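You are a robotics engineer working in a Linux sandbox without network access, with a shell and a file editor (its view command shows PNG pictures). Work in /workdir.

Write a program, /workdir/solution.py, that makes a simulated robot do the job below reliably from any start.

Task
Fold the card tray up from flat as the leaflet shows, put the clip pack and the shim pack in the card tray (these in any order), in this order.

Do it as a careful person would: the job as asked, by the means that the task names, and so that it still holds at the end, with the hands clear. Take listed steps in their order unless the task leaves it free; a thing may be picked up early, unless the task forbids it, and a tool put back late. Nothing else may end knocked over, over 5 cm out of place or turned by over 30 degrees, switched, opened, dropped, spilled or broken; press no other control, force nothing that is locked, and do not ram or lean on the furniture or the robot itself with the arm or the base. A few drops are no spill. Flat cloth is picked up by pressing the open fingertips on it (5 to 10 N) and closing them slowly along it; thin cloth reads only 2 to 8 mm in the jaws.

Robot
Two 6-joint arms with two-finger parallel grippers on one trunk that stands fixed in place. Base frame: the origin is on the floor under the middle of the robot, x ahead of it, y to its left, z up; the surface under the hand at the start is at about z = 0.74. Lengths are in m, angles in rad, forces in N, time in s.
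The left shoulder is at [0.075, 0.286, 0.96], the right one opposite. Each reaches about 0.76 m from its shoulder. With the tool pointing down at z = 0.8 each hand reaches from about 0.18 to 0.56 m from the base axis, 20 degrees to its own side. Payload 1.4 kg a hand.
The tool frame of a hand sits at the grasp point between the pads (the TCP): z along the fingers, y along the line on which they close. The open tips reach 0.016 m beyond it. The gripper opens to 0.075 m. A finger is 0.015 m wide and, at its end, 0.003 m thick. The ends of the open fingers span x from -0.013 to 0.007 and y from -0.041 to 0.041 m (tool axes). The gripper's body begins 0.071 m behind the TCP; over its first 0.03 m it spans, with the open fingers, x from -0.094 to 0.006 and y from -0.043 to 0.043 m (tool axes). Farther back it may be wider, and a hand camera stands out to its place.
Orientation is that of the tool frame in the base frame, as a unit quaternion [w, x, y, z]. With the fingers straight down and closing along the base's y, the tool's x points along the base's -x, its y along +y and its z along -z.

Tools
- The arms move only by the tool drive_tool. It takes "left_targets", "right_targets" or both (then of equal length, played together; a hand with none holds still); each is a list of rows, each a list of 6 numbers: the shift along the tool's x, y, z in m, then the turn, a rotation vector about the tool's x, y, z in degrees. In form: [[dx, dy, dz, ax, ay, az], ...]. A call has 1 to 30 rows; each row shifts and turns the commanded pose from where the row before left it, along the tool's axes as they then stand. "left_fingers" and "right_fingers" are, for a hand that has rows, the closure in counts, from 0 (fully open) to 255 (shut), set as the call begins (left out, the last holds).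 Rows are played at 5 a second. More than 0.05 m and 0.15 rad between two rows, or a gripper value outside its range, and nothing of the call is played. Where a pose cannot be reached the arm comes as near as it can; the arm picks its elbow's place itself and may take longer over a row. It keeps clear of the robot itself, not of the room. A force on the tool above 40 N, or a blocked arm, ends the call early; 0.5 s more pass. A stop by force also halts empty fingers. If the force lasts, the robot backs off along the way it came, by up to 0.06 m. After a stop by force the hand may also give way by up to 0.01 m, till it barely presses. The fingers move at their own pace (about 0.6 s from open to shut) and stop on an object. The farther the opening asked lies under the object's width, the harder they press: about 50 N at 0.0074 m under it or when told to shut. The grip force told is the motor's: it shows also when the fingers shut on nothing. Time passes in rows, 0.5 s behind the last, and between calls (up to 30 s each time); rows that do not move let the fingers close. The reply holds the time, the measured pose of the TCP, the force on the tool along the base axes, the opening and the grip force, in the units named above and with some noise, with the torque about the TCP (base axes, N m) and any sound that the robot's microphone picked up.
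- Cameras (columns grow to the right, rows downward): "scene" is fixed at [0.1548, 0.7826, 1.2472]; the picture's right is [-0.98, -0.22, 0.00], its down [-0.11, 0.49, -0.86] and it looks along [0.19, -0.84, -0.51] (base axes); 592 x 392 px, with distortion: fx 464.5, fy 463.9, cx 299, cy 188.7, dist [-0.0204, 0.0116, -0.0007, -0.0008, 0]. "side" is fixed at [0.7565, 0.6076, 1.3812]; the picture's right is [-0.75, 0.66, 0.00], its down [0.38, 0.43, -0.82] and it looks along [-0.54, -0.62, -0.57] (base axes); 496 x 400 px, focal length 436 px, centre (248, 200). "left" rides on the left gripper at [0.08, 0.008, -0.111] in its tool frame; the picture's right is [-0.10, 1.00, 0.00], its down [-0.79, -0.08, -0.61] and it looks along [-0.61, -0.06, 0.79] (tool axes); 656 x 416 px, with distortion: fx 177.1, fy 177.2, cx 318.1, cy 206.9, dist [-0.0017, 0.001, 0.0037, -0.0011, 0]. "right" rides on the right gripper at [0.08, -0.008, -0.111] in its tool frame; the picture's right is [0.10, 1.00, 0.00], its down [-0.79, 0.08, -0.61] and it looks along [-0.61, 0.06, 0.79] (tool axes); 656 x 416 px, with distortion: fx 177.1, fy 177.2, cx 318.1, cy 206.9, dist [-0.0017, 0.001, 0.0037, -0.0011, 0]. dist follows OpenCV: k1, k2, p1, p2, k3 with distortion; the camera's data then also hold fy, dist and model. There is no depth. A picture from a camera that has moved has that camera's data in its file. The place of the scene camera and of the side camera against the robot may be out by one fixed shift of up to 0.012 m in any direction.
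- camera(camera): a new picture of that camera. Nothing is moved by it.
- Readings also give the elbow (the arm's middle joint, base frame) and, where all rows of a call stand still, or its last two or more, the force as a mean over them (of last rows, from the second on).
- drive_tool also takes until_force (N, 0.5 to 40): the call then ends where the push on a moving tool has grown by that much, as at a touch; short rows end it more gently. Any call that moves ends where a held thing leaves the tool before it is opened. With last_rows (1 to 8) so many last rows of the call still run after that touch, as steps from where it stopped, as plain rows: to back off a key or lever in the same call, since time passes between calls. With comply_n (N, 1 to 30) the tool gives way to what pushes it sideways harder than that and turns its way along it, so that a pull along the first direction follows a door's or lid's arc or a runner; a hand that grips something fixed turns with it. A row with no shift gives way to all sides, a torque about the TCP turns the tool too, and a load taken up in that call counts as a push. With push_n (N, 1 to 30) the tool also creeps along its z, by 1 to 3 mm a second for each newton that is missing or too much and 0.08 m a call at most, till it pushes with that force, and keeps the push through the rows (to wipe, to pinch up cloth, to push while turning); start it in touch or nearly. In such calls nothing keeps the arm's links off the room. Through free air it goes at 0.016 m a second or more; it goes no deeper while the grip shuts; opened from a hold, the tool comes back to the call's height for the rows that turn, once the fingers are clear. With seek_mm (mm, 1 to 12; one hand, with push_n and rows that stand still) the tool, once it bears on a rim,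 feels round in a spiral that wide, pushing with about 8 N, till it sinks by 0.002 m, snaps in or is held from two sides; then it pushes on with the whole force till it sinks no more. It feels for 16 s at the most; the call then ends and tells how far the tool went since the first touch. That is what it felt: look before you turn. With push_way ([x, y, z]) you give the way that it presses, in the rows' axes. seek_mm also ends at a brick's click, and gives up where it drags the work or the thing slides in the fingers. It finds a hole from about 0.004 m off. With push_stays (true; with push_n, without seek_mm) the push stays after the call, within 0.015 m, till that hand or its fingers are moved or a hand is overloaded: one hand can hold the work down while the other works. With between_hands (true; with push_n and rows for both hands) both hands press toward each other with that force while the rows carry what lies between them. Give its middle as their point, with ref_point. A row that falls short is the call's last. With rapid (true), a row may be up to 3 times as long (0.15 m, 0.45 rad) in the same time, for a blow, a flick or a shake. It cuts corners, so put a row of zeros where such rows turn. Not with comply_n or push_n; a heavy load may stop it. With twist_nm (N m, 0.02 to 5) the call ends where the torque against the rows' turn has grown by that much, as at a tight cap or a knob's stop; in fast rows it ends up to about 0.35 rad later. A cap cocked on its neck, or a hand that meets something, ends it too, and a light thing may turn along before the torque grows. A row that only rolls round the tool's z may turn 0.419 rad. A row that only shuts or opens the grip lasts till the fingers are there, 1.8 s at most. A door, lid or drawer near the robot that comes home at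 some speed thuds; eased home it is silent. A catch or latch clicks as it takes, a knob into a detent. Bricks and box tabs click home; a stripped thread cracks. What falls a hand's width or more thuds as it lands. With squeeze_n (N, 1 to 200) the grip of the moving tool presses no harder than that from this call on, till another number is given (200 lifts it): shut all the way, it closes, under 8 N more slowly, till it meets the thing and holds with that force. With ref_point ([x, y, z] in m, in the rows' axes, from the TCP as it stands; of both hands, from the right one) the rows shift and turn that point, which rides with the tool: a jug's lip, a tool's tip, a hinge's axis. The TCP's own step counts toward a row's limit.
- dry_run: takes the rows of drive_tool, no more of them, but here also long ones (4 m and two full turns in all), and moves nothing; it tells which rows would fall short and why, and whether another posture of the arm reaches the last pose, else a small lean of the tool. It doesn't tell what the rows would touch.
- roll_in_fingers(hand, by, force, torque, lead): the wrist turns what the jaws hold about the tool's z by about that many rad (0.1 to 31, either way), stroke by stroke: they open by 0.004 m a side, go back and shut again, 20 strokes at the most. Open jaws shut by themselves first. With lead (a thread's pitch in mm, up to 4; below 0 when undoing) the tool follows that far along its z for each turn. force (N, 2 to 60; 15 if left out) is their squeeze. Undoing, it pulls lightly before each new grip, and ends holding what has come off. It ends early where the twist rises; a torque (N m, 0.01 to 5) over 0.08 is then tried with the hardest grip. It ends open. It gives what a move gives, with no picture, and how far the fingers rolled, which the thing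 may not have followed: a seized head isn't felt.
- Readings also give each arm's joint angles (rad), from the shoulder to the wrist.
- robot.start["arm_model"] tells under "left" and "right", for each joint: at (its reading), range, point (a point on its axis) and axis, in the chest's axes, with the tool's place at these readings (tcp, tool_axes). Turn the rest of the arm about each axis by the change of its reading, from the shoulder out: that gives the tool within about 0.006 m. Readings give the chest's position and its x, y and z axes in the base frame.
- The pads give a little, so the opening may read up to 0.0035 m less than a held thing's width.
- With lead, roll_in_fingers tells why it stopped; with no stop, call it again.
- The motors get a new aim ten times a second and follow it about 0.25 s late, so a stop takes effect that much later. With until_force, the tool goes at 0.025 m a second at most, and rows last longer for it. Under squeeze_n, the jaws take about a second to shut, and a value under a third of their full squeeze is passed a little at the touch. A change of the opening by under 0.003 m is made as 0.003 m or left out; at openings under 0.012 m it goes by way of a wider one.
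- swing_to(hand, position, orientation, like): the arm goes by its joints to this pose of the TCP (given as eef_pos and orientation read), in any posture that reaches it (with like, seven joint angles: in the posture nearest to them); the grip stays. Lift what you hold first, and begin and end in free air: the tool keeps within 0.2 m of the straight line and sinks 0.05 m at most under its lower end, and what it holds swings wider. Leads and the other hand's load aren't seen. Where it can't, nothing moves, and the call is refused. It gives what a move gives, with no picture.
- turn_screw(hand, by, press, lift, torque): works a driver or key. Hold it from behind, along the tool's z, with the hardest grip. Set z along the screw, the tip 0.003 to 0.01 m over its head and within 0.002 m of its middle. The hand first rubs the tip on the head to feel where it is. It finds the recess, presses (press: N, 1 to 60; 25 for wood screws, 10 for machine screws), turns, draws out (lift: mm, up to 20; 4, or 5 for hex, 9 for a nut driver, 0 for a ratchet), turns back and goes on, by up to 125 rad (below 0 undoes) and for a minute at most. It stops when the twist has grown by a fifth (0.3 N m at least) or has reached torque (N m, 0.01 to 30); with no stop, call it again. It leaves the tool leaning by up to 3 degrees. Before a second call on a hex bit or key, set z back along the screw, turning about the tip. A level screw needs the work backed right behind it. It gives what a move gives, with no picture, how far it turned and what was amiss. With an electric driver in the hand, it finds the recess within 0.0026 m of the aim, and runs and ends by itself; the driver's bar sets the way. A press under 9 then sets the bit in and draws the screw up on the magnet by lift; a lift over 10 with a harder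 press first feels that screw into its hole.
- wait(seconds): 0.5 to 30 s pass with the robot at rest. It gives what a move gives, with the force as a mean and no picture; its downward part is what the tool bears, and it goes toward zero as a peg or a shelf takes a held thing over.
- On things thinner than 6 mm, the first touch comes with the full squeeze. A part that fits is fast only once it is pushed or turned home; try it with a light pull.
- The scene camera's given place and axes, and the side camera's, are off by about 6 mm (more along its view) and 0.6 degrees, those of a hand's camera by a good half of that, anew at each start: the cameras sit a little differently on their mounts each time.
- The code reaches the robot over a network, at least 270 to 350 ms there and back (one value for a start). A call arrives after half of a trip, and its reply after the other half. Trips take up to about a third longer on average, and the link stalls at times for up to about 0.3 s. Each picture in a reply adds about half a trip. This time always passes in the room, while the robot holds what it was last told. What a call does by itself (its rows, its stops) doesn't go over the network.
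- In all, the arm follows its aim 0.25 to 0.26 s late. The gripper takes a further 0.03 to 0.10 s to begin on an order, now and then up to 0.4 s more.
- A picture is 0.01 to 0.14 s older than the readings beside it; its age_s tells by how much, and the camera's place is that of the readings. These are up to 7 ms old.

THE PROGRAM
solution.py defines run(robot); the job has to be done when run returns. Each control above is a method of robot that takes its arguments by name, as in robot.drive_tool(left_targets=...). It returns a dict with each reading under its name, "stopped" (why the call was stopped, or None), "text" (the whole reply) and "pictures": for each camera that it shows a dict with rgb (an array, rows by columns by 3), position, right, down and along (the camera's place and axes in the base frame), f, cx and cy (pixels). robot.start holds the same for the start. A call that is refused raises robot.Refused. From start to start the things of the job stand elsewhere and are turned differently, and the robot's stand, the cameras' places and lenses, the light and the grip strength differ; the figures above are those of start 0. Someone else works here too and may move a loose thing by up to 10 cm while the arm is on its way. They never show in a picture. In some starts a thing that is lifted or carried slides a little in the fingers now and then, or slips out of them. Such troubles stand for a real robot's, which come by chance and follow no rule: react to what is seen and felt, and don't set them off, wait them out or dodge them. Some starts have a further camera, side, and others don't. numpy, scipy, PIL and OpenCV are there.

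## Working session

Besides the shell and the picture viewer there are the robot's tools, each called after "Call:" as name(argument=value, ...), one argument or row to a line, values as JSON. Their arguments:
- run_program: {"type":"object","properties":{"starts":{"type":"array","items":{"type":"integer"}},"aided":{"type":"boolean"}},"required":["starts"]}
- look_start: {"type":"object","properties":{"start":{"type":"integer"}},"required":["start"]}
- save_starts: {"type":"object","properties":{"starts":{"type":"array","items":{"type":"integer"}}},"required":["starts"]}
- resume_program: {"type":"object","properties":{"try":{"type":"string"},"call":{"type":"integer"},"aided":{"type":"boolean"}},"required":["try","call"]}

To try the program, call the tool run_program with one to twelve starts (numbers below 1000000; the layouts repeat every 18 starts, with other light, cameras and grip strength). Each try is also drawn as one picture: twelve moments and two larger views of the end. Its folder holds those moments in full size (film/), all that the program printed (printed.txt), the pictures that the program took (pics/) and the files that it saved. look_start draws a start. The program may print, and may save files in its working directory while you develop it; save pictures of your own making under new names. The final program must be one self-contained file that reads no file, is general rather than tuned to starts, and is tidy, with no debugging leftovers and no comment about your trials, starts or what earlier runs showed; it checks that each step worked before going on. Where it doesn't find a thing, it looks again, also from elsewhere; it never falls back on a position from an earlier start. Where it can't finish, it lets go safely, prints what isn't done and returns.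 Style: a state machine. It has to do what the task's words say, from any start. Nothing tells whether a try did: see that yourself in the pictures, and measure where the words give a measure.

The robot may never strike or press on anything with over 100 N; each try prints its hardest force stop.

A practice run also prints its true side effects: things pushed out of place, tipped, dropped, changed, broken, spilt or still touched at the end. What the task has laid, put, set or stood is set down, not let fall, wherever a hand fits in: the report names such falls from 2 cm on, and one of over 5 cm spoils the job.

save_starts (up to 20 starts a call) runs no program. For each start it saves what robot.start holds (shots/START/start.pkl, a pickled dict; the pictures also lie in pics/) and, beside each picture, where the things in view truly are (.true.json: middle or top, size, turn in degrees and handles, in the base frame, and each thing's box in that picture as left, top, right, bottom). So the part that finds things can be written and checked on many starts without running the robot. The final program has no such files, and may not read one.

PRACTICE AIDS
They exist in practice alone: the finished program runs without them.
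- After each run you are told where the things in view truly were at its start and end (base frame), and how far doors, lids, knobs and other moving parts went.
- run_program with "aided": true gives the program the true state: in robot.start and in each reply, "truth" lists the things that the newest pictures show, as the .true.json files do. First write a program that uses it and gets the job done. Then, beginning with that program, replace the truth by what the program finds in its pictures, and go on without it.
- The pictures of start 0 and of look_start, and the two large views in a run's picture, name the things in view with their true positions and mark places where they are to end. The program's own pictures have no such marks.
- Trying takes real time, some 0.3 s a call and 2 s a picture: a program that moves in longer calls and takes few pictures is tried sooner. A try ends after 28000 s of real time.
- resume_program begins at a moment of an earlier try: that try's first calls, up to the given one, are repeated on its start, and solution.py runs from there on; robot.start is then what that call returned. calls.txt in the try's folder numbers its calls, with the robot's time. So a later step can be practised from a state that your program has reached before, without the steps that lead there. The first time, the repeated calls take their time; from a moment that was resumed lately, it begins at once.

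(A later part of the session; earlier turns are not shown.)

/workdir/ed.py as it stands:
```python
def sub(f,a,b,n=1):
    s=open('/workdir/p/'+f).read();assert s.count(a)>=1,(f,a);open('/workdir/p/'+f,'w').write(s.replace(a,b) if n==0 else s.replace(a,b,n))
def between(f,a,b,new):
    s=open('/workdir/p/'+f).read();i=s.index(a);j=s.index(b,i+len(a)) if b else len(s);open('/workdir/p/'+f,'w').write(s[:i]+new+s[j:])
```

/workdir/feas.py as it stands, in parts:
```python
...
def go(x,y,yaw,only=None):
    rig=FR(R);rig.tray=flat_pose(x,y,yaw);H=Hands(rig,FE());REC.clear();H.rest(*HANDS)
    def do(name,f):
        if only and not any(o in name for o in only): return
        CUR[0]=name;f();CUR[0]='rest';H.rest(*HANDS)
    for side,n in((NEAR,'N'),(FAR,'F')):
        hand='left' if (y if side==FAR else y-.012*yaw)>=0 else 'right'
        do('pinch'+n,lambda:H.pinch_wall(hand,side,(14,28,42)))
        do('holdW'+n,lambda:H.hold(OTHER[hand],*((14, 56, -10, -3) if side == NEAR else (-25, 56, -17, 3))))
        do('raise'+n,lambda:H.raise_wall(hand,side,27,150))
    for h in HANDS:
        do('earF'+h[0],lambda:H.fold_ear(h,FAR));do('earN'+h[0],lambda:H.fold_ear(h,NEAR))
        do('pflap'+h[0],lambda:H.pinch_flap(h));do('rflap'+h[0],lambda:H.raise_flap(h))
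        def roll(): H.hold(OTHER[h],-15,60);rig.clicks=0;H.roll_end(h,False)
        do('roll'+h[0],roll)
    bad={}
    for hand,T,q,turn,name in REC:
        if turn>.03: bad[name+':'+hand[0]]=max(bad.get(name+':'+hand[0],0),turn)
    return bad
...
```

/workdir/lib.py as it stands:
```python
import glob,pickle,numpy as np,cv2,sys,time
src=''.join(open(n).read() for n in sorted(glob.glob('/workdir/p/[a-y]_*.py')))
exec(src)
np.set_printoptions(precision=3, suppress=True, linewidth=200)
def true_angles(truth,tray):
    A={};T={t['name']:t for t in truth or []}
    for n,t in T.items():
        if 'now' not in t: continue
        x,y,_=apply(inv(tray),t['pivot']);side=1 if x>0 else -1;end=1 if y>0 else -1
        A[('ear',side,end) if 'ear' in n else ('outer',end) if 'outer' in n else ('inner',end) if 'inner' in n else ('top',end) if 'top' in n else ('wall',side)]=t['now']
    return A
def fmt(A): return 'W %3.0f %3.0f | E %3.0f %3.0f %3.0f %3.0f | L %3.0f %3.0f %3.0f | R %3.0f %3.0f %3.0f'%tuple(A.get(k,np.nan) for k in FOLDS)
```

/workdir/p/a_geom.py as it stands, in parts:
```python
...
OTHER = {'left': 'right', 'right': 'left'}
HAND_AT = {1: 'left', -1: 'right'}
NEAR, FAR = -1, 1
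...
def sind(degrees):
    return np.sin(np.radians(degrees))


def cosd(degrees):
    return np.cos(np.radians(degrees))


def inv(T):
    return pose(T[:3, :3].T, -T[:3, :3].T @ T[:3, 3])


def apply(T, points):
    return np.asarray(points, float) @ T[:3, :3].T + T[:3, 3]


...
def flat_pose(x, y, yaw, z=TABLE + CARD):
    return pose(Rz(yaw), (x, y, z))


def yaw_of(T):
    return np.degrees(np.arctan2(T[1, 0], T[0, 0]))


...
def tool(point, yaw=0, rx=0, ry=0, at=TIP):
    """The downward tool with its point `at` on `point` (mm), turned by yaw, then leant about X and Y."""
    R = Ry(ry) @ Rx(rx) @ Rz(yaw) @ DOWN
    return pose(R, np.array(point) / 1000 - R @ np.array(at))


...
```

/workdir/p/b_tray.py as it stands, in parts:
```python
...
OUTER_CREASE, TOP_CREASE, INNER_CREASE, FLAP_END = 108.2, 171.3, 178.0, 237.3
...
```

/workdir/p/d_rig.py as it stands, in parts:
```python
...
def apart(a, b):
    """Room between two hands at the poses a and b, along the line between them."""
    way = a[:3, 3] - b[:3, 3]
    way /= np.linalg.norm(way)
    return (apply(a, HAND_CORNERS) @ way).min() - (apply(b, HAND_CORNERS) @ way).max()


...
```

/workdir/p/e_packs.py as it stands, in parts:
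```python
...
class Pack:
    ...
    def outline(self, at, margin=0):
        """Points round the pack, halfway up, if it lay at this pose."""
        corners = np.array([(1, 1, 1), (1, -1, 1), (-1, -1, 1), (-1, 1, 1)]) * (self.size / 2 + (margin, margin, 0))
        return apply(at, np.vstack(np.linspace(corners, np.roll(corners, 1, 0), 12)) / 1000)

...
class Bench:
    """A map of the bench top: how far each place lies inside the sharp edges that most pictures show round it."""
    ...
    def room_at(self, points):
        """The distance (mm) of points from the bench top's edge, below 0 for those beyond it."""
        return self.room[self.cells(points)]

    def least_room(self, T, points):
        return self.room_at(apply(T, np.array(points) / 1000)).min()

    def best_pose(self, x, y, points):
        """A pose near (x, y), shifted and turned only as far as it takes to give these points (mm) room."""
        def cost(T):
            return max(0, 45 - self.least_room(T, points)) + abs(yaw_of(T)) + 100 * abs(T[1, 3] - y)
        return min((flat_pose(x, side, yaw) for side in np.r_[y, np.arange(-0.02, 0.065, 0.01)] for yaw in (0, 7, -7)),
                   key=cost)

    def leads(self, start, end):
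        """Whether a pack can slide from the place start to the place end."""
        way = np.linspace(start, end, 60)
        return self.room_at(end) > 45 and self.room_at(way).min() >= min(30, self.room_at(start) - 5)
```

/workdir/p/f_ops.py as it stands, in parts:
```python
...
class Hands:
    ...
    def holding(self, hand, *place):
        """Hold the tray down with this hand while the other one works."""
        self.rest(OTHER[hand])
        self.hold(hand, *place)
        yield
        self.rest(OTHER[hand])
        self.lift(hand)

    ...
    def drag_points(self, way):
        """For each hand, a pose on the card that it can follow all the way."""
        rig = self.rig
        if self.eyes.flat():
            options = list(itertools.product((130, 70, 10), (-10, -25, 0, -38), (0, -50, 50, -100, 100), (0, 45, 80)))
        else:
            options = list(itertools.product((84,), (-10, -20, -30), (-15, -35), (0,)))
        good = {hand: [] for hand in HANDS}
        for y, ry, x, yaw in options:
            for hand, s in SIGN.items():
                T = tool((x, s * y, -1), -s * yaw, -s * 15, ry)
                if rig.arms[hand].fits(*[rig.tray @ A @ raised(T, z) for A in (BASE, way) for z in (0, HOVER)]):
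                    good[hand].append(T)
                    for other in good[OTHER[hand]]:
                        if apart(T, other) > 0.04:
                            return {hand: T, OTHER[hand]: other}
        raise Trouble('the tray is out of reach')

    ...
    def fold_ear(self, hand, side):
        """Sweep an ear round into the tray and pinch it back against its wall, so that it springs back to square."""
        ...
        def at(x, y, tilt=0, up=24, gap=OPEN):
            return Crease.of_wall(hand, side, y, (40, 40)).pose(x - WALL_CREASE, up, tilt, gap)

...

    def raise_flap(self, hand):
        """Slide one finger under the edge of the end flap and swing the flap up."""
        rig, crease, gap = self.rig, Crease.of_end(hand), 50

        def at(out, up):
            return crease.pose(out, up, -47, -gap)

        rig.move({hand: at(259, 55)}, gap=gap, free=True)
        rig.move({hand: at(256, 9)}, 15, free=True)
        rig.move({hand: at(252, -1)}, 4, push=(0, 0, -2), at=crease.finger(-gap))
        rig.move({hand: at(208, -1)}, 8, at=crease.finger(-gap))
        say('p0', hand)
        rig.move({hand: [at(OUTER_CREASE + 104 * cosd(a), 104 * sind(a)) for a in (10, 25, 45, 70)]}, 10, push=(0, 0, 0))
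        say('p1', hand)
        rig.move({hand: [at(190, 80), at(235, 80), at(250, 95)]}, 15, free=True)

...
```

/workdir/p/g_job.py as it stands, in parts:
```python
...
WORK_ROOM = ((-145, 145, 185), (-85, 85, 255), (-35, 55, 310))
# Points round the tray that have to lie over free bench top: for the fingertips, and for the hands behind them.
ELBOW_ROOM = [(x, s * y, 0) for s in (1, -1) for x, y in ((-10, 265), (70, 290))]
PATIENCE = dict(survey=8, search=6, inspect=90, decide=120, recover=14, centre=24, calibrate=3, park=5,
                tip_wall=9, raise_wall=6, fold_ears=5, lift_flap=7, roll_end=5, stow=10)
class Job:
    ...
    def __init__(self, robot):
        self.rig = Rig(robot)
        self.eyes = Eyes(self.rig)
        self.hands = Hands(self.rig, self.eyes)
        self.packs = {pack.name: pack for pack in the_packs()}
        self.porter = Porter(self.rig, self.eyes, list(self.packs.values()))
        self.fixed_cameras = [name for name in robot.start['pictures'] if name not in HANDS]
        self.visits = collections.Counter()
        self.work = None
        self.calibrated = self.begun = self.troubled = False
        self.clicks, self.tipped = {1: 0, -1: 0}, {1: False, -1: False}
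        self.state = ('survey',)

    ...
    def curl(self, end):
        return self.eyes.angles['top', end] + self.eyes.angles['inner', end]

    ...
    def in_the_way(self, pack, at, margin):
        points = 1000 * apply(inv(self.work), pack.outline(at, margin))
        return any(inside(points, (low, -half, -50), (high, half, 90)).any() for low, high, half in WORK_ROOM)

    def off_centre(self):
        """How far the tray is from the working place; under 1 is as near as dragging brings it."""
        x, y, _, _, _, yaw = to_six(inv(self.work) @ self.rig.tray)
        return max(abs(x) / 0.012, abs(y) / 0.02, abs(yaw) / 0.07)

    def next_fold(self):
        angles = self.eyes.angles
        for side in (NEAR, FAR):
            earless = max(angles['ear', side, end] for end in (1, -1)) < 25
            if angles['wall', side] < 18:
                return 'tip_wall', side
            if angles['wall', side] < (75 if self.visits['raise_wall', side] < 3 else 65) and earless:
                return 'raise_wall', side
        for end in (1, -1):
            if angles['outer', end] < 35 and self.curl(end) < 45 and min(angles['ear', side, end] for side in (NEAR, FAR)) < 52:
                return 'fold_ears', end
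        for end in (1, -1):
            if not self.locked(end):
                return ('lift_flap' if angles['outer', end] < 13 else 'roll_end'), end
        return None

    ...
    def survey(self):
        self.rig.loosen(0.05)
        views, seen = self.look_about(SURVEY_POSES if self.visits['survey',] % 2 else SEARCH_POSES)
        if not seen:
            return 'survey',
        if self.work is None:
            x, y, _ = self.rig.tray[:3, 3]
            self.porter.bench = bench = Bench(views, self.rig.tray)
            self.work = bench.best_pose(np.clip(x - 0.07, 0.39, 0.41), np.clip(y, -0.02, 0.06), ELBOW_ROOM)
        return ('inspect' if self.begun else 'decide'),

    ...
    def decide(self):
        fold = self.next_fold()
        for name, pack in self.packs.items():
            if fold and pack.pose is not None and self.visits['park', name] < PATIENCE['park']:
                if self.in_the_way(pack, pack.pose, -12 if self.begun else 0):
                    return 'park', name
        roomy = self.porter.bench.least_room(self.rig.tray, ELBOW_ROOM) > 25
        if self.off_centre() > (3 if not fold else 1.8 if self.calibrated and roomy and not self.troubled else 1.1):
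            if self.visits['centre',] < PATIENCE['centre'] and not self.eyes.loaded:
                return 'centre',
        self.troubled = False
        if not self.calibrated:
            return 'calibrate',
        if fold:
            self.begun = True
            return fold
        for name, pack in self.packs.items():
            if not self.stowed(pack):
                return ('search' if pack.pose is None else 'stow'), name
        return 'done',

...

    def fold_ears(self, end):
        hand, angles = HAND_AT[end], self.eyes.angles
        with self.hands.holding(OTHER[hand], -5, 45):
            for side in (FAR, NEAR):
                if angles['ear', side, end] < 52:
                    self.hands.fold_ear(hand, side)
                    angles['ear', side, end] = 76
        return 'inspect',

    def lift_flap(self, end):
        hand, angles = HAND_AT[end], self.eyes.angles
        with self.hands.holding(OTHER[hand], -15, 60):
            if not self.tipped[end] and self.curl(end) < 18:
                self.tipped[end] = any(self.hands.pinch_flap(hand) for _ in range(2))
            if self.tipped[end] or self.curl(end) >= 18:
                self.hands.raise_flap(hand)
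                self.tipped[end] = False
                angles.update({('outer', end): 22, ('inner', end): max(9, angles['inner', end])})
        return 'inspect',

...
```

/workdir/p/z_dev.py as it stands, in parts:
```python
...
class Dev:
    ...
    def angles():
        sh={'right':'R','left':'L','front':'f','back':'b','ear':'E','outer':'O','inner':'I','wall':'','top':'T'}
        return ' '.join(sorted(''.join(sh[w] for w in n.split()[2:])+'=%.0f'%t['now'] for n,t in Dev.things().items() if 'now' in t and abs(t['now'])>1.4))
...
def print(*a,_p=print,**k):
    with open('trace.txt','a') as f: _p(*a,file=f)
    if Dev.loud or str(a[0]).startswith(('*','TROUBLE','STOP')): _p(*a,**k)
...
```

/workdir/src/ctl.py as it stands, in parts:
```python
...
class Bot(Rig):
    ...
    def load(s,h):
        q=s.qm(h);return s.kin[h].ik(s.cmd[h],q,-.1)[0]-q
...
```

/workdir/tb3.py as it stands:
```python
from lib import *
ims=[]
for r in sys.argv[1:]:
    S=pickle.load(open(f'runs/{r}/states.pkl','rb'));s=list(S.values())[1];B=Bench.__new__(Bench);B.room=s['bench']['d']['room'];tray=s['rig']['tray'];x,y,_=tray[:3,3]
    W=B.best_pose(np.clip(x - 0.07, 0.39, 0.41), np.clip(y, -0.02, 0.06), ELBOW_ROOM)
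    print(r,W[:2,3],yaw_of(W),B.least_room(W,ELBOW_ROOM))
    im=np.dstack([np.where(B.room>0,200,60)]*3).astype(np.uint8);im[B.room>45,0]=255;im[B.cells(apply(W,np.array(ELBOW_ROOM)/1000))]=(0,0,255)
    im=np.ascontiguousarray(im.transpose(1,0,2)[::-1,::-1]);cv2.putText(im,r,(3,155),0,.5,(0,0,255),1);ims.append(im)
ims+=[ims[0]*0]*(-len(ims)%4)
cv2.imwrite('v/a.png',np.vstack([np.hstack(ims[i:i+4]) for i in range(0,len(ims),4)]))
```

View /workdir/runs/077_start41/film.png

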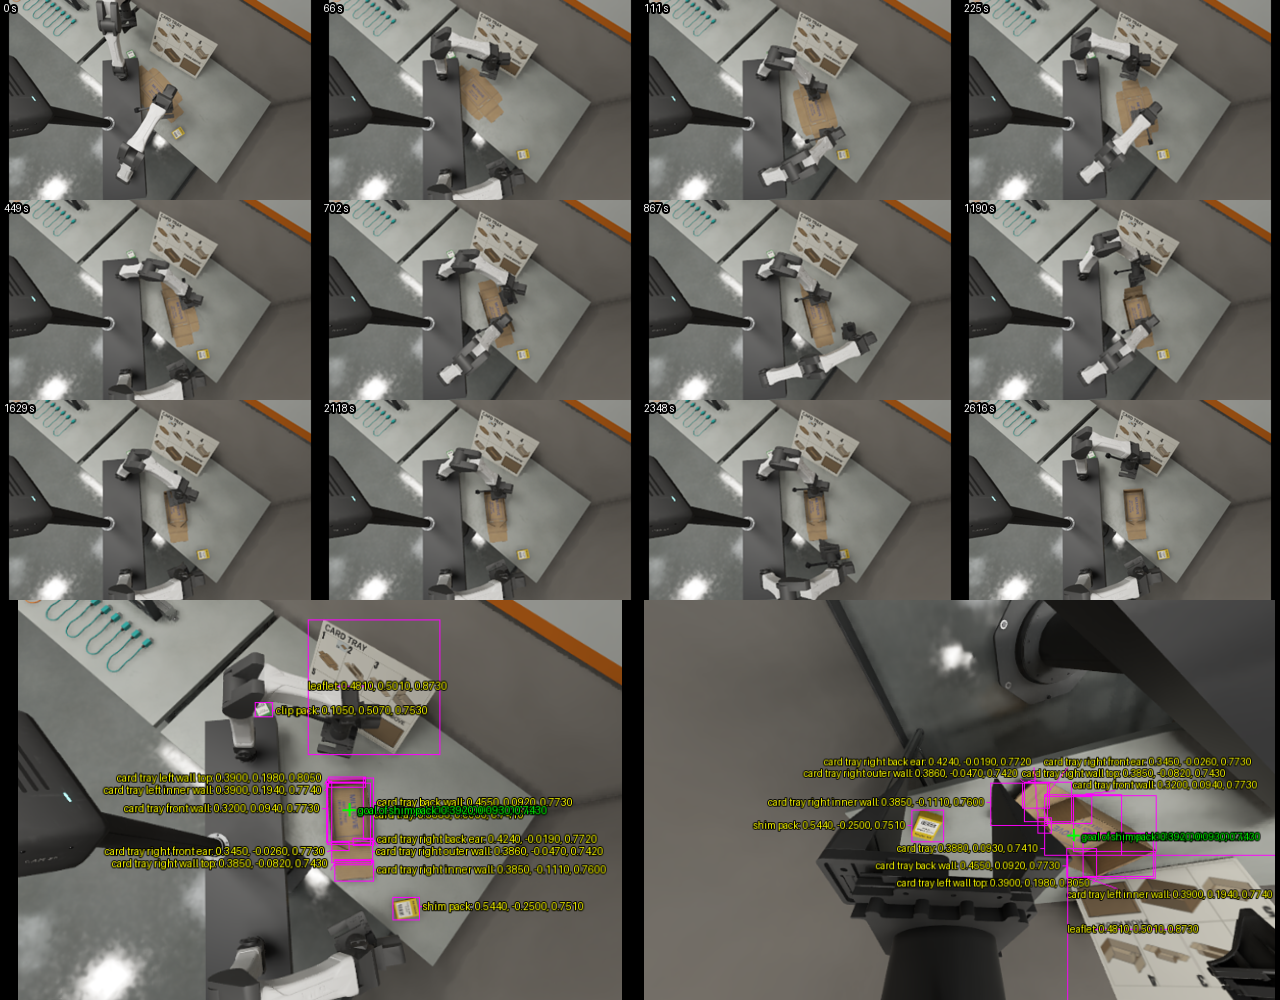

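```bash
cd /workdir && ls runs | tail -22 && python3 tb3.py 077_start41 $(ls runs | tail -14 | head -11) && cat p/e_eyes.py
```

```text
071_start9
072_start1
072_start13
072_start3
072_start5
073_start0
073_start19
073_start21
073_start31
074_start19
075_start11
075_start14
075_start15
075_start22
075_start23
075_start7
076_start23
077_start12
077_start16
077_start17
077_start41
077_start6
077_start41 [0.39 0.06] 7.0 4.775
073_start31 [0.41  0.032] 0.0 62.075
074_start19 [0.39  0.054] 0.0 45.0465
075_start11 [0.39 0.06] 0.0 138.475
075_start14 [0.41 0.06] 0.0 28.65
075_start15 [ 0.39 -0.02] 0.0 135.1395
075_start22 [ 0.39 -0.02] 0.0 129.1005
075_start23 [0.39 0.05] 7.0 4.775
075_start7 [ 0.39 -0.02] 0.0 109.825
076_start23 [0.39 0.05] 7.0 4.775
077_start12 [ 0.41 -0.02] 0.0 52.525
077_start16 [ 0.41  -0.014] 0.0 90.725006
# ---------------------------------------------------------------- keeping track of the tray

SIGHT = 0.55
BASE_GRID = grid(62, 104, 1)
BASE_PATCH = np.s_[260 - 104:260 + 105, 150 - 62:150 + 63]


def ink(card, size):
    """Thin marks on the card, and where there is card around them."""
    ground = cv2.morphologyEx(card, cv2.MORPH_CLOSE, disc(size))
    return ground - card, cv2.erode(cv2.morphologyEx(card, cv2.MORPH_CLOSE, disc(size + 2)), disc(3)) > 0.6


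class Likeness:
    """How badly a model of the tray explains a picture, which should show its panels as evenly lit card."""

    def __init__(self, view, step=2):
        self.view, self.step = view, step
        every = np.s_[::step, ::step]
        self.used = ((view.clear > 0) & (view.coloured() == 0))[every]
        self.doubt = (1 - 2 * np.clip(1.6 * blur(view.card, 0.35 * step) - 0.3, 0, 1))[every][self.used]
        self.light = blur(view.light, 0.35 * step)[every][self.used]

    def misfit(self, parts, T):
        """parts are the slabs of the tray, T is its pose in the camera's frame."""
        eye = inv(T)[:3, 3]
        parts = sorted(parts, key=lambda part: (part[:, 2].max() > 0.005, -np.linalg.norm(part.mean(0) - eye)))
        pixels = (self.view.project(apply(T, np.vstack(parts))) * 16 / self.step).astype(np.int32)
        labels = np.zeros(self.used.shape, np.uint8)
        for label, corners in enumerate(np.split(pixels, np.cumsum([len(part) for part in parts])[:-1]), 1):
            cv2.fillConvexPoly(labels, cv2.convexHull(corners), label, shift=4)
        labels = labels[self.used]
        covered = np.flatnonzero(labels)
        labels, light = labels[covered], self.light[covered]
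        shade = np.bincount(labels, light) / np.maximum(np.bincount(labels), 1)
        self.agreement = -self.doubt[covered].sum() / max(len(covered), 50)
        return self.doubt[covered].sum() + 0.7 * np.minimum(4 * (light - shade[labels]) ** 2, 1).sum()


class Eyes:
    """Keeps track of the tray: its pose, its folds and the print on its base."""

    def __init__(self, rig):
        self.rig = rig
        self.blank = draw_blank()
        self.print_sum, self.print_weight = 1e-3 * self.blank[BASE_PATCH], 1e-3
        self.angles = dict(FLAT)
        self.loaded = False

    def flat(self):
        return max(self.angles.values()) < 4

    def find(self, views):
        """Search the whole bench for the flat blank."""
        bench = flat_pose(0.42, 0, 0)
        share, found = find_blank([(view, inv(view.pose) @ bench) for view in views], self.blank,
                                  (420, 650), np.arange(-90, 90, 4))
        if share > 0.3:
            self.rig.tray = bench @ found
            self.rig.loosen()
        return share > 0.3

    def look(self, hand, view=None):
        """Measure the tray's pose in a picture of this hand's camera; False if it is not seen there."""
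        view = view or self.rig.view(hand)
        self.rig.arms[hand].sight_fingers(view)
        expected = inv(view.pose) @ self.rig.tray
        for wide in (False, True):
            T, information = (self.by_outline if self.flat() else self.by_print)(view, expected, wide)
            for _ in range(0 if T is None else 2):
                if self.rig.fuse(hand, T, information):
                    view.pose, view.tray = self.rig.camera_pose(hand), T
                    if self.flat():
                        self.learn_print(view)
                    return True
                self.rig.loosen(0.1)
        return False

    def by_outline(self, view, T, wide):
        if wide:
            T = T @ find_blank([(view, T)], self.blank, (300, 400), np.arange(-32, 33, 4))[1]
        T, self.quality, information = align(view, T, self.blank, [12, 12, 8, 8, 5, 5, 3, 2, 1.5, 1])
        return (T, information) if self.quality > 0.8 and np.linalg.norm(T[:3, 3]) < SIGHT else (None, None)

    def learn_print(self, view):
        seen, clear = view.sample(view.tray, BASE_GRID, np.clip(view.card, -0.3, 1.3), view.clear)
        eye = inv(view.tray)[:3, 3]
        sharpness = (0.15 * eye[2] / ((BASE_GRID - eye) ** 2).sum(-1)) ** 3
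        weight = (sharpness * (clear > 0.99) * ink(seen, 11)[1]).astype(np.float32)
        if (weight > 0).mean() > 0.3:
            self.print_sum = self.print_sum + weight * seen / np.median(seen[weight > 0])
            self.print_weight = self.print_weight + weight
            self.blank[BASE_PATCH] = self.print_sum / self.print_weight

    def by_shape(self, view, T):
        """Slide and turn the model of the folded tray to where it suits the picture; None if nowhere."""
        parts, coarse, fine = slabs(self.angles), Likeness(view, 4), Likeness(view)

        def misfit(p, likeness):
            return likeness.misfit(parts, T @ flat_pose(p[0] / 1000, p[1] / 1000, p[2], 0))

        tries = sorted(itertools.product(range(-120, 121, 30), range(-120, 121, 30), range(-45, 46, 15)),
                       key=lambda p: misfit(p, coarse))
        best = min((minimize(misfit, p, args=(fine,), method='Nelder-Mead',
                             options=dict(initial_simplex=p + np.eye(4, 3) * (12, 12, 6), xatol=0.5, fatol=3))
                    for p in tries[:3] + [(0, 0, 0)]), key=lambda found: found.fun)
        misfit(best.x, fine)
        self.quality = fine.agreement
        return T @ flat_pose(*best.x / (1000, 1000, 1), 0) if fine.agreement > 0.6 else None

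    def by_print(self, view, T, wide):
        if wide:
            T = self.by_shape(view, T)
            if T is None:
                return None, None
        rough, step = T, 2
        seen, clear = view.sample(T, grid(62 + 40, 104 + 40, step), np.clip(blur(view.card, 0.7), -0.3, 1.6), view.clear)
        marks, on_card = ink(seen, 7)
        marks = np.minimum(marks, 0.6) * on_card * (clear > 0.99)
        wanted = ink(shrink(self.blank[BASE_PATCH], step), 7)[0]
        T = T @ match(marks - blur(marks, 4), wanted - blur(wanted, 4), np.arange(-16, 17, 2), step)[1]
        seen, clear = view.sample(T, BASE_GRID, view.card, view.clear * (1 - view.coloured()))
        mask = self.open_floor(T) * ink(seen, 11)[1] * (clear > 0.99)
        T, self.quality, information = align(view, T, self.blank[BASE_PATCH], [2, 2, 1.5, 1, 1], mask, (0.01, 0.04))
        self.area = mask.mean()
        if self.quality > 0.7 and mask.mean() > 0.12:
            return T, information
        if wide and self.loaded:
            return rough, np.diag(np.array([0.006, 0.006, 0.05, 0.2, 0.2, 0.04]) ** -2)
        return None, None

    def open_floor(self, T):
        """The part of the base that no raised panel hides from the camera."""
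        eye = inv(T)[:3, 3]
        mask = np.ones(BASE_GRID.shape[:2], np.uint8)
        for name, corners in panels(self.angles).items():
            if name != 'base' and corners[:, 2].max() < eye[2] - 0.01:
                shadow = eye + (corners - eye) * eye[2] / (eye[2] - corners[:, 2:])
                cv2.fillPoly(mask, [np.round((shadow - BASE_GRID[0, 0])[:, :2] * 1000).astype(np.int32)], 0)
        return cv2.erode(mask, disc(7))

    def measure(self, views):
        """Fit the folds' angles to pictures in which the tray's pose is known."""
        likenesses, belief = [Likeness(view) for view in views], dict(self.angles)

        def misfit(angles):
            parts = slabs(angles)
            return (sum(likeness.misfit(parts, likeness.view.tray) for likeness in likenesses)
                    + 0.05 * sum(abs(angles[key] - belief[key]) for key in FOLDS))

        def choose(keys, options):
            trials = [{**self.angles, **dict(zip(keys, option))} for option in options]
            self.angles.update(min([self.angles] + trials, key=misfit))

        for side in (NEAR, FAR):
            choose([('wall', side), ('ear', side, 1), ('ear', side, -1)],
                   [(wall, 0, 0) for wall in range(0, 97, 6)]
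                   + list(itertools.product(range(66, 97, 8), (0, 40, 78), (0, 40, 78))))
        for end in (1, -1):
            choose([(part, end) for part in FLAP], FLAP_SHAPES)
        for step in (8, 4, 2, 1):
            for key in FOLDS:
                choose([key], [(max(0, self.angles[key] + change),) for change in (-step, step)])
```

```bash
cd /workdir && python3 tb3.py 077_start41 076_start23 075_start23 073_start31 074_start19 075_start14 077_start12 077_start16 077_start17 077_start6 073_start21 075_start11 073_start0 075_start15 075_start22 075_start7 2>&1 | tail -3; python3 -c "
import cv2;im=cv2.imread('v/a.png');print(im.shape)"
```

```text
075_start15 [ 0.39 -0.02] 0.0 135.1395
075_start22 [ 0.39 -0.02] 0.0 129.1005
075_start7 [ 0.39 -0.02] 0.0 109.825
(644, 1204, 3)
```

View /workdir/v/a.png

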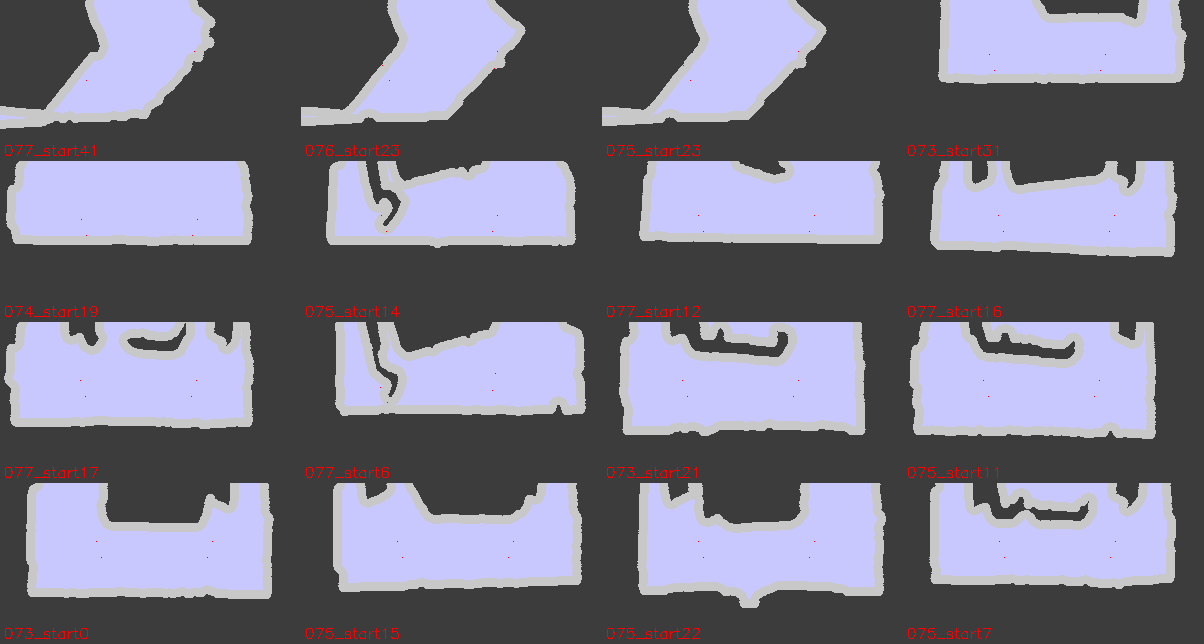

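```bash
cd /workdir && cat mont.py | head -20; python3 - <<'P'
import cv2,glob,numpy as np
ims=[]
for r in ['077_start12','073_start31','075_start14','073_start19']:
    f=sorted(glob.glob(f'runs/{r}/film/*.png'));im=cv2.imread(f[2]);print(r,im.shape,f[2]);ims.append(cv2.resize(im,(600,400)))
cv2.imwrite('v/a.png',np.vstack([np.hstack(ims[:2]),np.hstack(ims[2:])]))
P
```

```text
import sys,glob,pickle,cv2,numpy as np
# mont.py run n1,n2.. [scale] [crop x0,y0,x1,y1]
r=glob.glob('runs/%s*'%sys.argv[1])[0];d=pickle.load(open(r+'/log.pkl','rb'))
C=[e for e in d['log'] if e['kind']=='cam']
if sys.argv[2].startswith('-'): C=C[int(sys.argv[2]):]
elif ':' in sys.argv[2]: a,b=map(int,sys.argv[2].split(':'));C=[e for e in C if a<=e['n']<=b]
elif sys.argv[2]!='all': C=[e for e in C if str(e['n']) in sys.argv[2].split(',')]
sc=float(sys.argv[3]) if len(sys.argv)>3 else 1
ims=[]
for e in C:
    im=np.zeros((416,656,3),np.uint8);a=e['c']['rgb'][:416,:656,::-1];im[:a.shape[0],:a.shape[1]]=a
    if len(sys.argv)>4: x0,y0,x1,y1=map(int,sys.argv[4].split(','));im=im[y0:y1,x0:x1]
    im=cv2.resize(im,None,fx=sc,fy=sc,interpolation=cv2.INTER_CUBIC if sc>1 else cv2.INTER_AREA);cv2.putText(im,'%d %s'%(e['n'],e['name']),(3,15),0,.55,(0,255,255),1);ims.append(im)
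k=max(1,min(len(ims),1990//ims[0].shape[1]))
if len(ims)==4 and k==3:k=2
while len(ims)%k: ims.append(ims[0]*0)
cv2.imwrite('v/a.png',np.vstack([np.hstack(ims[i:i+k]) for i in range(0,len(ims),k)]))
077_start12 (400, 640, 3) runs/077_start12/film/02_82s.png
073_start31 (400, 640, 3) runs/073_start31/film/02_83s.png
075_start14 (400, 640, 3) runs/075_start14/film/02_88s.png
073_start19 (400, 640, 3) runs/073_start19/film/02_97s.png
```

View /workdir/v/a.png

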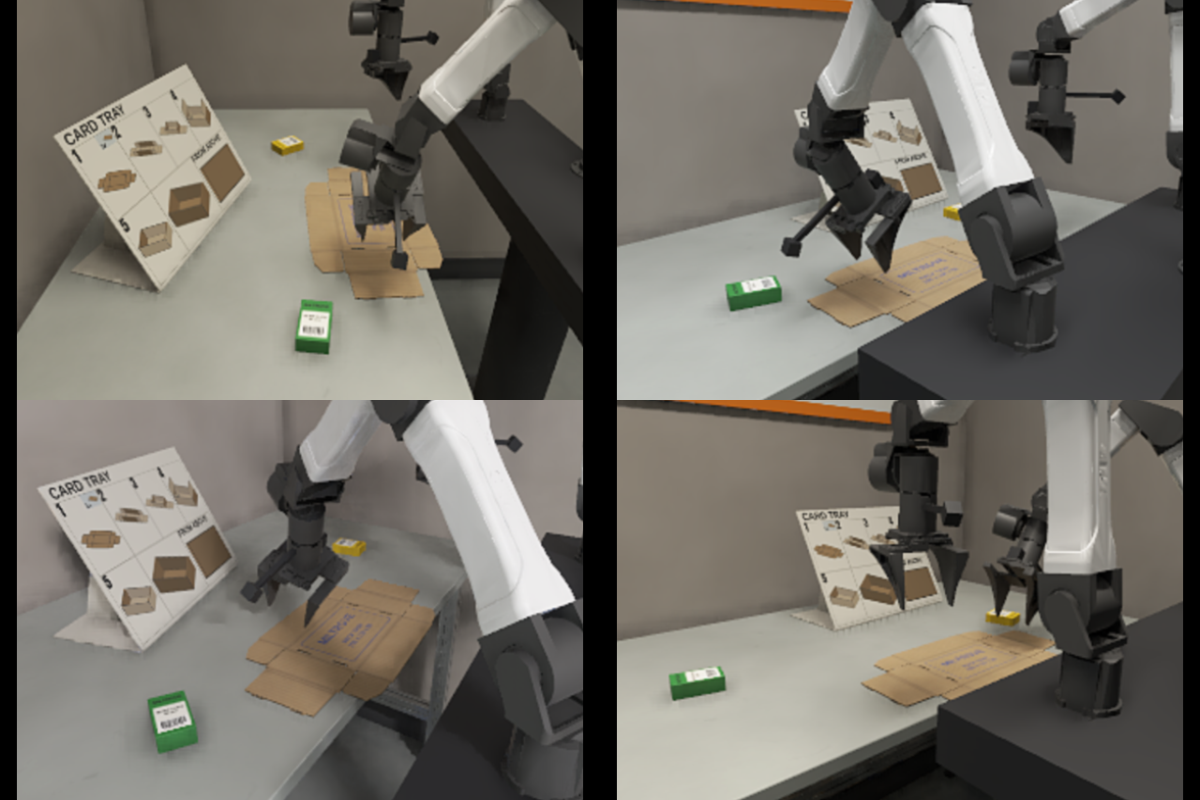

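```bash
cd /workdir && python3 - <<'P'
from lib import *
for r in ['077_start12','073_start31','075_start14','073_start19','077_start16','077_start17','077_start6','075_start11']:
    S=pickle.load(open(f'runs/{r}/states.pkl','rb'));s=list(S.values())[1];B=Bench.__new__(Bench);B.room=s['bench']['d']['room']
    k=[k for k in S if k.startswith('tip_wall')][0];T=S[k]['rig']['tray'];W=S[k]['job']['work']
    xs=np.arange(.1,.5,.005)
    print(r,'start',s['rig']['tray'][:2,3].round(3),'tray',T[:2,3].round(3),'edge',[round(xs[(B.room_at(np.c_[xs,0*xs+y,0*xs+.74])>0).argmax()],3) for y in (-.1,0,.1)],'press room',B.least_room(T,[(-60,70,0),(-60,-70,0)]).round(), 'far',[B.least_room(W,[(40,e*385,0)]).round() for e in (1,-1)])
P
grep -n "M \|pinch" runs/077_start12/trace.txt | head -3; python3 - <<'P'
import pickle
d=pickle.load(open('/workdir/runs/077_start12/log.pkl','rb'))
print([e['views'] for e in d['log'] if e['kind']=='inspect'][:2])
P
```

```text
077_start12 start [ 0.527 -0.102] tray [ 0.42  -0.028] edge [np.float64(0.345), np.float64(0.345), np.float64(0.35)] press room 19.0 far [np.float32(100.0), np.float32(110.0)]
073_start31 start [0.501 0.032] tray [0.417 0.033] edge [np.float64(0.34), np.float64(0.34), np.float64(0.34)] press room 19.0 far [np.float32(110.0), np.float32(110.0)]
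075_start14 start [ 0.488 -0.022] tray [ 0.415 -0.023] edge [np.float64(0.335), np.float64(0.335), np.float64(0.33)] press room 24.0 far [np.float32(28.0), np.float32(115.0)]
073_start19 start [0.522 0.108] tray [0.42  0.061] edge [np.float64(0.335), np.float64(0.33), np.float64(0.335)] press room 24.0 far [np.float32(115.0), np.float32(115.0)]
077_start16 start [ 0.489 -0.014] tray [ 0.418 -0.02 ] edge [np.float64(0.29), np.float64(0.295), np.float64(0.3)] press room 57.0 far [np.float32(143.0), np.float32(172.0)]
077_start17 start [0.445 0.11 ] tray [0.398 0.066] edge [np.float64(0.235), np.float64(0.235), np.float64(0.235)] press room 100.0 far [np.float32(196.0), np.float32(172.0)]
077_start6 start [ 0.438 -0.079] tray [0.403 0.045] edge [np.float64(0.29), np.float64(0.295), np.float64(0.295)] press room 43.0 far [np.float32(96.0), np.float32(181.0)]
075_start11 start [0.404 0.138] tray [0.392 0.075] edge [np.float64(0.18), np.float64(0.185), np.float64(0.19)] press room 138.0 far [np.float32(206.0), np.float32(177.0)]
42:M 78 W 0 0 E 0 0 0 0 L 0 0 0 R 0 0 0 <- T W 0 0 E 0 0 0 0 L 0 0 0 R 0 0 0 tray(414 -20 2) off(6 -8 -1)
46:pinch 88 r p(-99 -72 -6) e(-2 -6 -4) F(-1 1 26) w64.4 |  tray(414 -20 2) off(5 -8 -1)
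54:M 102 W 7 0 E 0 0 0 0 L 0 0 0 R 0 0 0 <- T W 9 0 E 0 0 0 0 L 0 0 0 R 0 0 0 tray(414 -20 2) off(5 -8 -1)
[[71, 73, 76, 78], [95, 97, 100, 102]]
```

```bash
cd /workdir && python3 mont.py 077_start12 71,73,76,78 0.9
```

```text
(no output)
```

View /workdir/v/a.png

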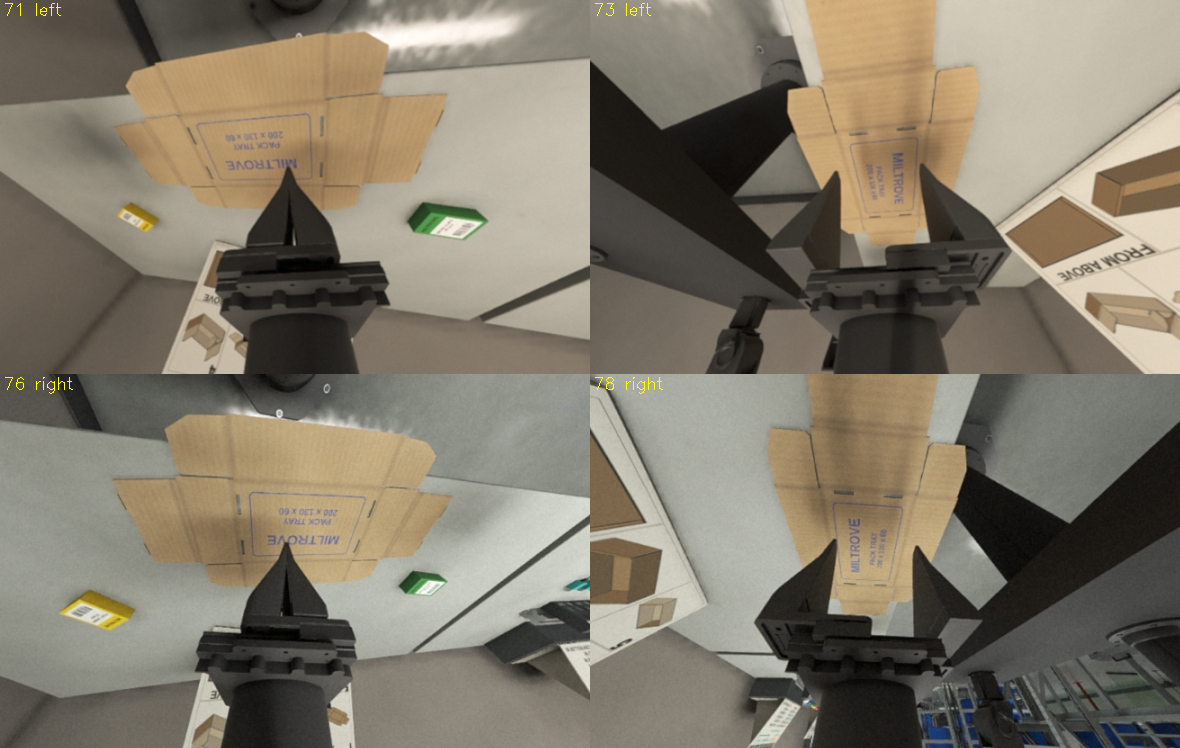

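```bash
cd /workdir && cp -r p p_bak077 && python3 - <<'P'
from ed import *
between('e_packs.py','    def best_pose(','    def leads(','''    def best_pose(self, wish, points, inertia=0):
        """A pose shifted and turned from the one wished only as far as it takes to give these points (mm) room."""
        def cost(T):
            change = abs(yaw_of(T) - yaw_of(wish)) + 100 * abs(T[1, 3] - wish[1, 3]) + inertia * (T is not wish)
            return change + max(0, 45 - self.least_room(T, points))
        others = [flat_pose(wish[0, 3], y, yaw) for y in np.arange(-0.02, 0.065, 0.01) for yaw in (0, 7, -7)]
        return min([wish] + others, key=cost)

''')
between('g_job.py','# Points round the tray','PATIENCE =','''# Points round the tray that have to lie over free bench top, for the work on its walls (0) and on either end.
ELBOW_ROOM = {0: [(x, end * y, 0) for end in (1, -1) for x, y in ((-35, 70), (70, 290))],
              **{end: [(-10, end * 265, 0), (40, end * 385, 0)] for end in (1, -1)}}
''')
sub('g_job.py',"        self.work = None\n","        self.places, self.work, self.drags = {}, None, 0\n")
sub('g_job.py',"""        points = 1000 * apply(inv(self.work), pack.outline(at, margin))
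""","""        points = 1000 * np.vstack([apply(inv(place), pack.outline(at, margin)) for place in self.places.values()])
""")
sub('g_job.py',"""            self.work = bench.best_pose(np.clip(x - 0.07, 0.39, 0.41), np.clip(y, -0.02, 0.06), ELBOW_ROOM)
""","""            wish = flat_pose(np.clip(x - 0.07, 0.39, 0.41), np.clip(y, -0.02, 0.06), 0)
            self.work = bench.best_pose(wish, ELBOW_ROOM[0])
            self.places = {part: bench.best_pose(self.work, points, 15) for part, points in ELBOW_ROOM.items()}
""")
between('g_job.py',"        roomy = self.porter","        if not self.calibrated:","""        part = fold[1] if fold and fold[0] in ('lift_flap', 'roll_end') else 0
        self.work = self.places[part]
        roomy = self.porter.bench.least_room(self.rig.tray, ELBOW_ROOM[part]) > 25
        if self.off_centre() > (3 if not fold else 1.8 if self.calibrated and roomy and not self.troubled else 1.1):
            if self.drags < (3 if self.begun else 8) and not self.eyes.loaded:
                self.drags += 1
                return 'centre',
        self.troubled, self.drags = False, 0
""")
sub('g_job.py',"centre=24,","centre=30,")
sub('g_job.py',"""            if angles['outer', end] < 35 and self.curl(end) < 45 and min(angles['ear', side, end] for side in (NEAR, FAR)) < 52:
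""","""            if angles['outer', end] < 35 and self.curl(end) < 45 and self.loose_ears(end):
""")
sub('g_job.py',"""    def next_fold(self):
""","""    def loose_ears(self, end):
        \"\"\"The sides whose ear at this end stands out far enough to bar the flap's way.\"\"\"
        least = 68 if self.visits['fold_ears', end] <= 2 + self.visits['lift_flap', end] // 2 else 52
        return [side for side in (FAR, NEAR) if self.eyes.angles['ear', side, end] < least]

    def next_fold(self):
""")
between('g_job.py',"    def fold_ears(","    def lift_flap(","""    def fold_ears(self, end, *sides):
        hand = HAND_AT[end]
        with self.hands.holding(OTHER[hand], -5, 45):
            for side in sides:
                self.hands.fold_ear(hand, side)
                self.eyes.angles['ear', side, end] = 76
        return 'inspect',

""")
P
grep -n "visits" p/g_job.py
```

```text
25:        self.visits = collections.Counter()
35:            self.visits[self.state] += 1
36:            if self.visits[self.state] > PATIENCE[name]:
50:        return self.eyes.angles['outer', end] > 78 and (self.clicks[end] > 1 or self.visits['roll_end', end] > 1)
78:        least = 68 if self.visits['fold_ears', end] <= 2 + self.visits['lift_flap', end] // 2 else 52
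87:            if angles['wall', side] < (75 if self.visits['raise_wall', side] < 3 else 65) and earless:
116:        views, seen = self.look_about(SURVEY_POSES if self.visits['survey',] % 2 else SEARCH_POSES)
128:        self.look_about(SEARCH_POSES if self.visits['search', name] % 2 else SURVEY_POSES)
157:            if fold and pack.pose is not None and self.visits['park', name] < PATIENCE['park']:
```

```bash
cd /workdir && python3 - <<'P'
from ed import *
between('g_job.py',"    def loose_ears(","    def next_fold(",'''    def ears_bar(self, end):
        """Whether an ear stands out far enough to bar the flap's way, or the flap has twice failed to rise."""
        angles, tries = self.eyes.angles, self.visits['fold_ears', end]
        ear, flat = min(angles['ear', side, end] for side in (NEAR, FAR)), angles['outer', end] < 13
        if flat and tries < 3:
            return ear < EAR_SQUARE or self.visits['lift_flap', end] >= 2 * tries
        return ear < 52 and angles['outer', end] < 35 and self.curl(end) < 45

''')
sub('g_job.py',"            if angles['outer', end] < 35 and self.curl(end) < 45 and self.loose_ears(end):","            if self.ears_bar(end):")
between('g_job.py',"    def fold_ears(","    def lift_flap(","""    def fold_ears(self, end):
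        hand, angles = HAND_AT[end], self.eyes.angles
        with self.hands.holding(OTHER[hand], -5, 45):
            for side in [side for side in (FAR, NEAR) if angles['ear', side, end] < EAR_SQUARE] or (FAR, NEAR):
                self.hands.fold_ear(hand, side)
                angles['ear', side, end] = 76
        return 'inspect',

""")
sub('g_job.py',"PATIENCE = dict","EAR_SQUARE = 68\nPATIENCE = dict")
sub('g_job.py',"self.hands.raise_flap(hand)","self.hands.raise_flap(hand, 104 if self.curl(end) < 25 else 92)")
sub('f_ops.py',"""    def raise_flap(self, hand):
        \"\"\"Slide one finger under the edge of the end flap and swing the flap up.\"\"\"""","""    def raise_flap(self, hand, radius):
        \"\"\"Slide one finger under the edge of the end flap and swing it up, radius mm from the flap's root.\"\"\"""")
sub('f_ops.py',"at(208, -1)","at(OUTER_CREASE + radius - 4, -1)")
sub('f_ops.py',"OUTER_CREASE + 104 * cosd(a), 104 * sind(a)","OUTER_CREASE + radius * cosd(a), radius * sind(a)")
sub('f_ops.py',"product((84,), (-10, -20, -30), (-15, -35), (0,))","product((58,), (-10, -20, -30), (-15, -30), (0,))")
P
sed -i 's/H.raise_flap(h)/H.raise_flap(h,104)/' feas.py
python3 - <<'P'
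import os;os.chdir('/workdir')
from lib import *
for r in ['077_start41','076_start23','075_start23','077_start12','073_start31','075_start14','073_start19','077_start16','077_start17','077_start6','075_start11','075_start15','073_start0']:
    S=pickle.load(open(f'runs/{r}/states.pkl','rb'));s=list(S.values())[1];B=Bench.__new__(Bench);B.room=s['bench']['d']['room'];x,y,_=s['rig']['tray'][:3,3]
    W=B.best_pose(flat_pose(np.clip(x - 0.07, 0.39, 0.41), np.clip(y, -0.02, 0.06), 0), ELBOW_ROOM[0])
    print(r,*['%d:(%.0f %.0f %.0f r%.0f)'%(k,*T[:2,3]*1000,yaw_of(T),B.least_room(T,ELBOW_ROOM[k])) for k,T in {part: B.best_pose(W, points, 15) for part, points in ELBOW_ROOM.items()}.items()])
for y in (58,60,62):
  for ry in (-10,-20,-30):
    a,b=[tool((-15,s*y,-1),0,-s*15,ry) for s in (1,-1)];print(y,ry,round(apart(a,b),3),end='; ')
P
```

```text
077_start41 0:(390 40 7 r18) 1:(390 -20 7 r21) -1:(390 40 7 r-51)
076_start23 0:(390 30 7 r23) 1:(390 -20 7 r18) -1:(390 30 7 r-48)
075_start23 0:(390 30 7 r23) 1:(390 -20 7 r18) -1:(390 30 7 r-48)
077_start12 0:(410 -20 0 r33) 1:(410 -20 0 r53) -1:(410 -20 0 r57)
073_start31 0:(410 40 0 r38) 1:(410 40 0 r62) -1:(410 40 0 r59)
075_start14 0:(410 60 0 r32) 1:(410 60 0 r29) -1:(410 60 0 r67)
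073_start19 0:(410 40 0 r43) 1:(410 40 0 r67) -1:(410 40 0 r66)
077_start16 0:(410 -14 0 r76) 1:(410 -14 0 r91) -1:(410 -14 0 r117)
077_start17 0:(390 60 0 r119) 1:(390 60 0 r143) -1:(390 60 0 r148)
077_start6 0:(390 60 7 r53) 1:(390 60 7 r33) -1:(390 60 7 r119)
075_start11 0:(390 60 0 r138) 1:(390 60 0 r191) -1:(390 60 0 r177)
075_start15 0:(390 -20 0 r129) 1:(390 -20 0 r162) -1:(390 -20 0 r143)
073_start0 0:(390 -20 0 r122) 1:(390 -20 0 r191) -1:(390 -20 0 r177)
58 -10 0.039; 58 -20 0.039; 58 -30 0.039; 60 -10 0.043; 60 -20 0.043; 60 -30 0.043; 62 -10 0.047; 62 -20 0.047; 62 -30 0.047; 
```

```bash
cd /workdir && python3 - <<'P'
from ed import *
sub('f_ops.py',"product((58,),","product((60,),")
sub('e_packs.py',"            return change + max(0, 45 - self.least_room(T, points))","            return change + np.maximum(0, 45 - self.room_at(apply(T, np.array(points) / 1000))).sum()")
P
cat > /tmp/t1.py <<'P'
import os,sys;os.chdir('/workdir');sys.path.insert(0,'.')
from lib import *
for r in ['077_start41','076_start23','075_start23','077_start12','073_start31','075_start14','073_start19','077_start6']:
    S=pickle.load(open(f'runs/{r}/states.pkl','rb'));s=list(S.values())[1];B=Bench.__new__(Bench);B.room=s['bench']['d']['room'];x,y,_=s['rig']['tray'][:3,3]
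    W=B.best_pose(flat_pose(np.clip(x - 0.07, 0.39, 0.41), np.clip(y, -0.02, 0.06), 0), ELBOW_ROOM[0])
    print(r,*['%d:(%.0f %.0f %.0f r%.0f)'%(k,*T[:2,3]*1000,yaw_of(T),B.least_room(T,ELBOW_ROOM[k])) for k,T in {part: B.best_pose(W, points, 15) for part, points in ELBOW_ROOM.items()}.items()])
P
python3 /tmp/t1.py; python3 feas.py 390,-20,7 390,-30,10 390,60,7; ./mk2.sh all
```

```text
077_start41 0:(390 60 7 r5) 1:(390 -20 7 r21) -1:(390 60 7 r-42)
076_start23 0:(390 50 7 r7) 1:(390 -20 7 r18) -1:(390 50 7 r-37)
075_start23 0:(390 50 7 r7) 1:(390 -20 7 r18) -1:(390 50 7 r-37)
077_start12 0:(410 -20 0 r33) 1:(410 -20 0 r53) -1:(410 -20 0 r57)
073_start31 0:(410 -20 0 r38) 1:(410 -20 0 r62) -1:(410 -20 0 r62)
075_start14 0:(410 60 0 r32) 1:(410 60 0 r29) -1:(410 60 0 r67)
073_start19 0:(410 40 0 r43) 1:(410 40 0 r67) -1:(410 40 0 r66)
077_start6 0:(390 60 7 r53) 1:(390 60 7 r33) -1:(390 60 7 r119)
390,-20,7  [(78, 'rolll'), (79, 'earFl')]
390,-30,10  [(90, 'earFl'), (91, 'rolll')]
390,60,7  [(31, 'earFl'), (31, 'rolll')]
```

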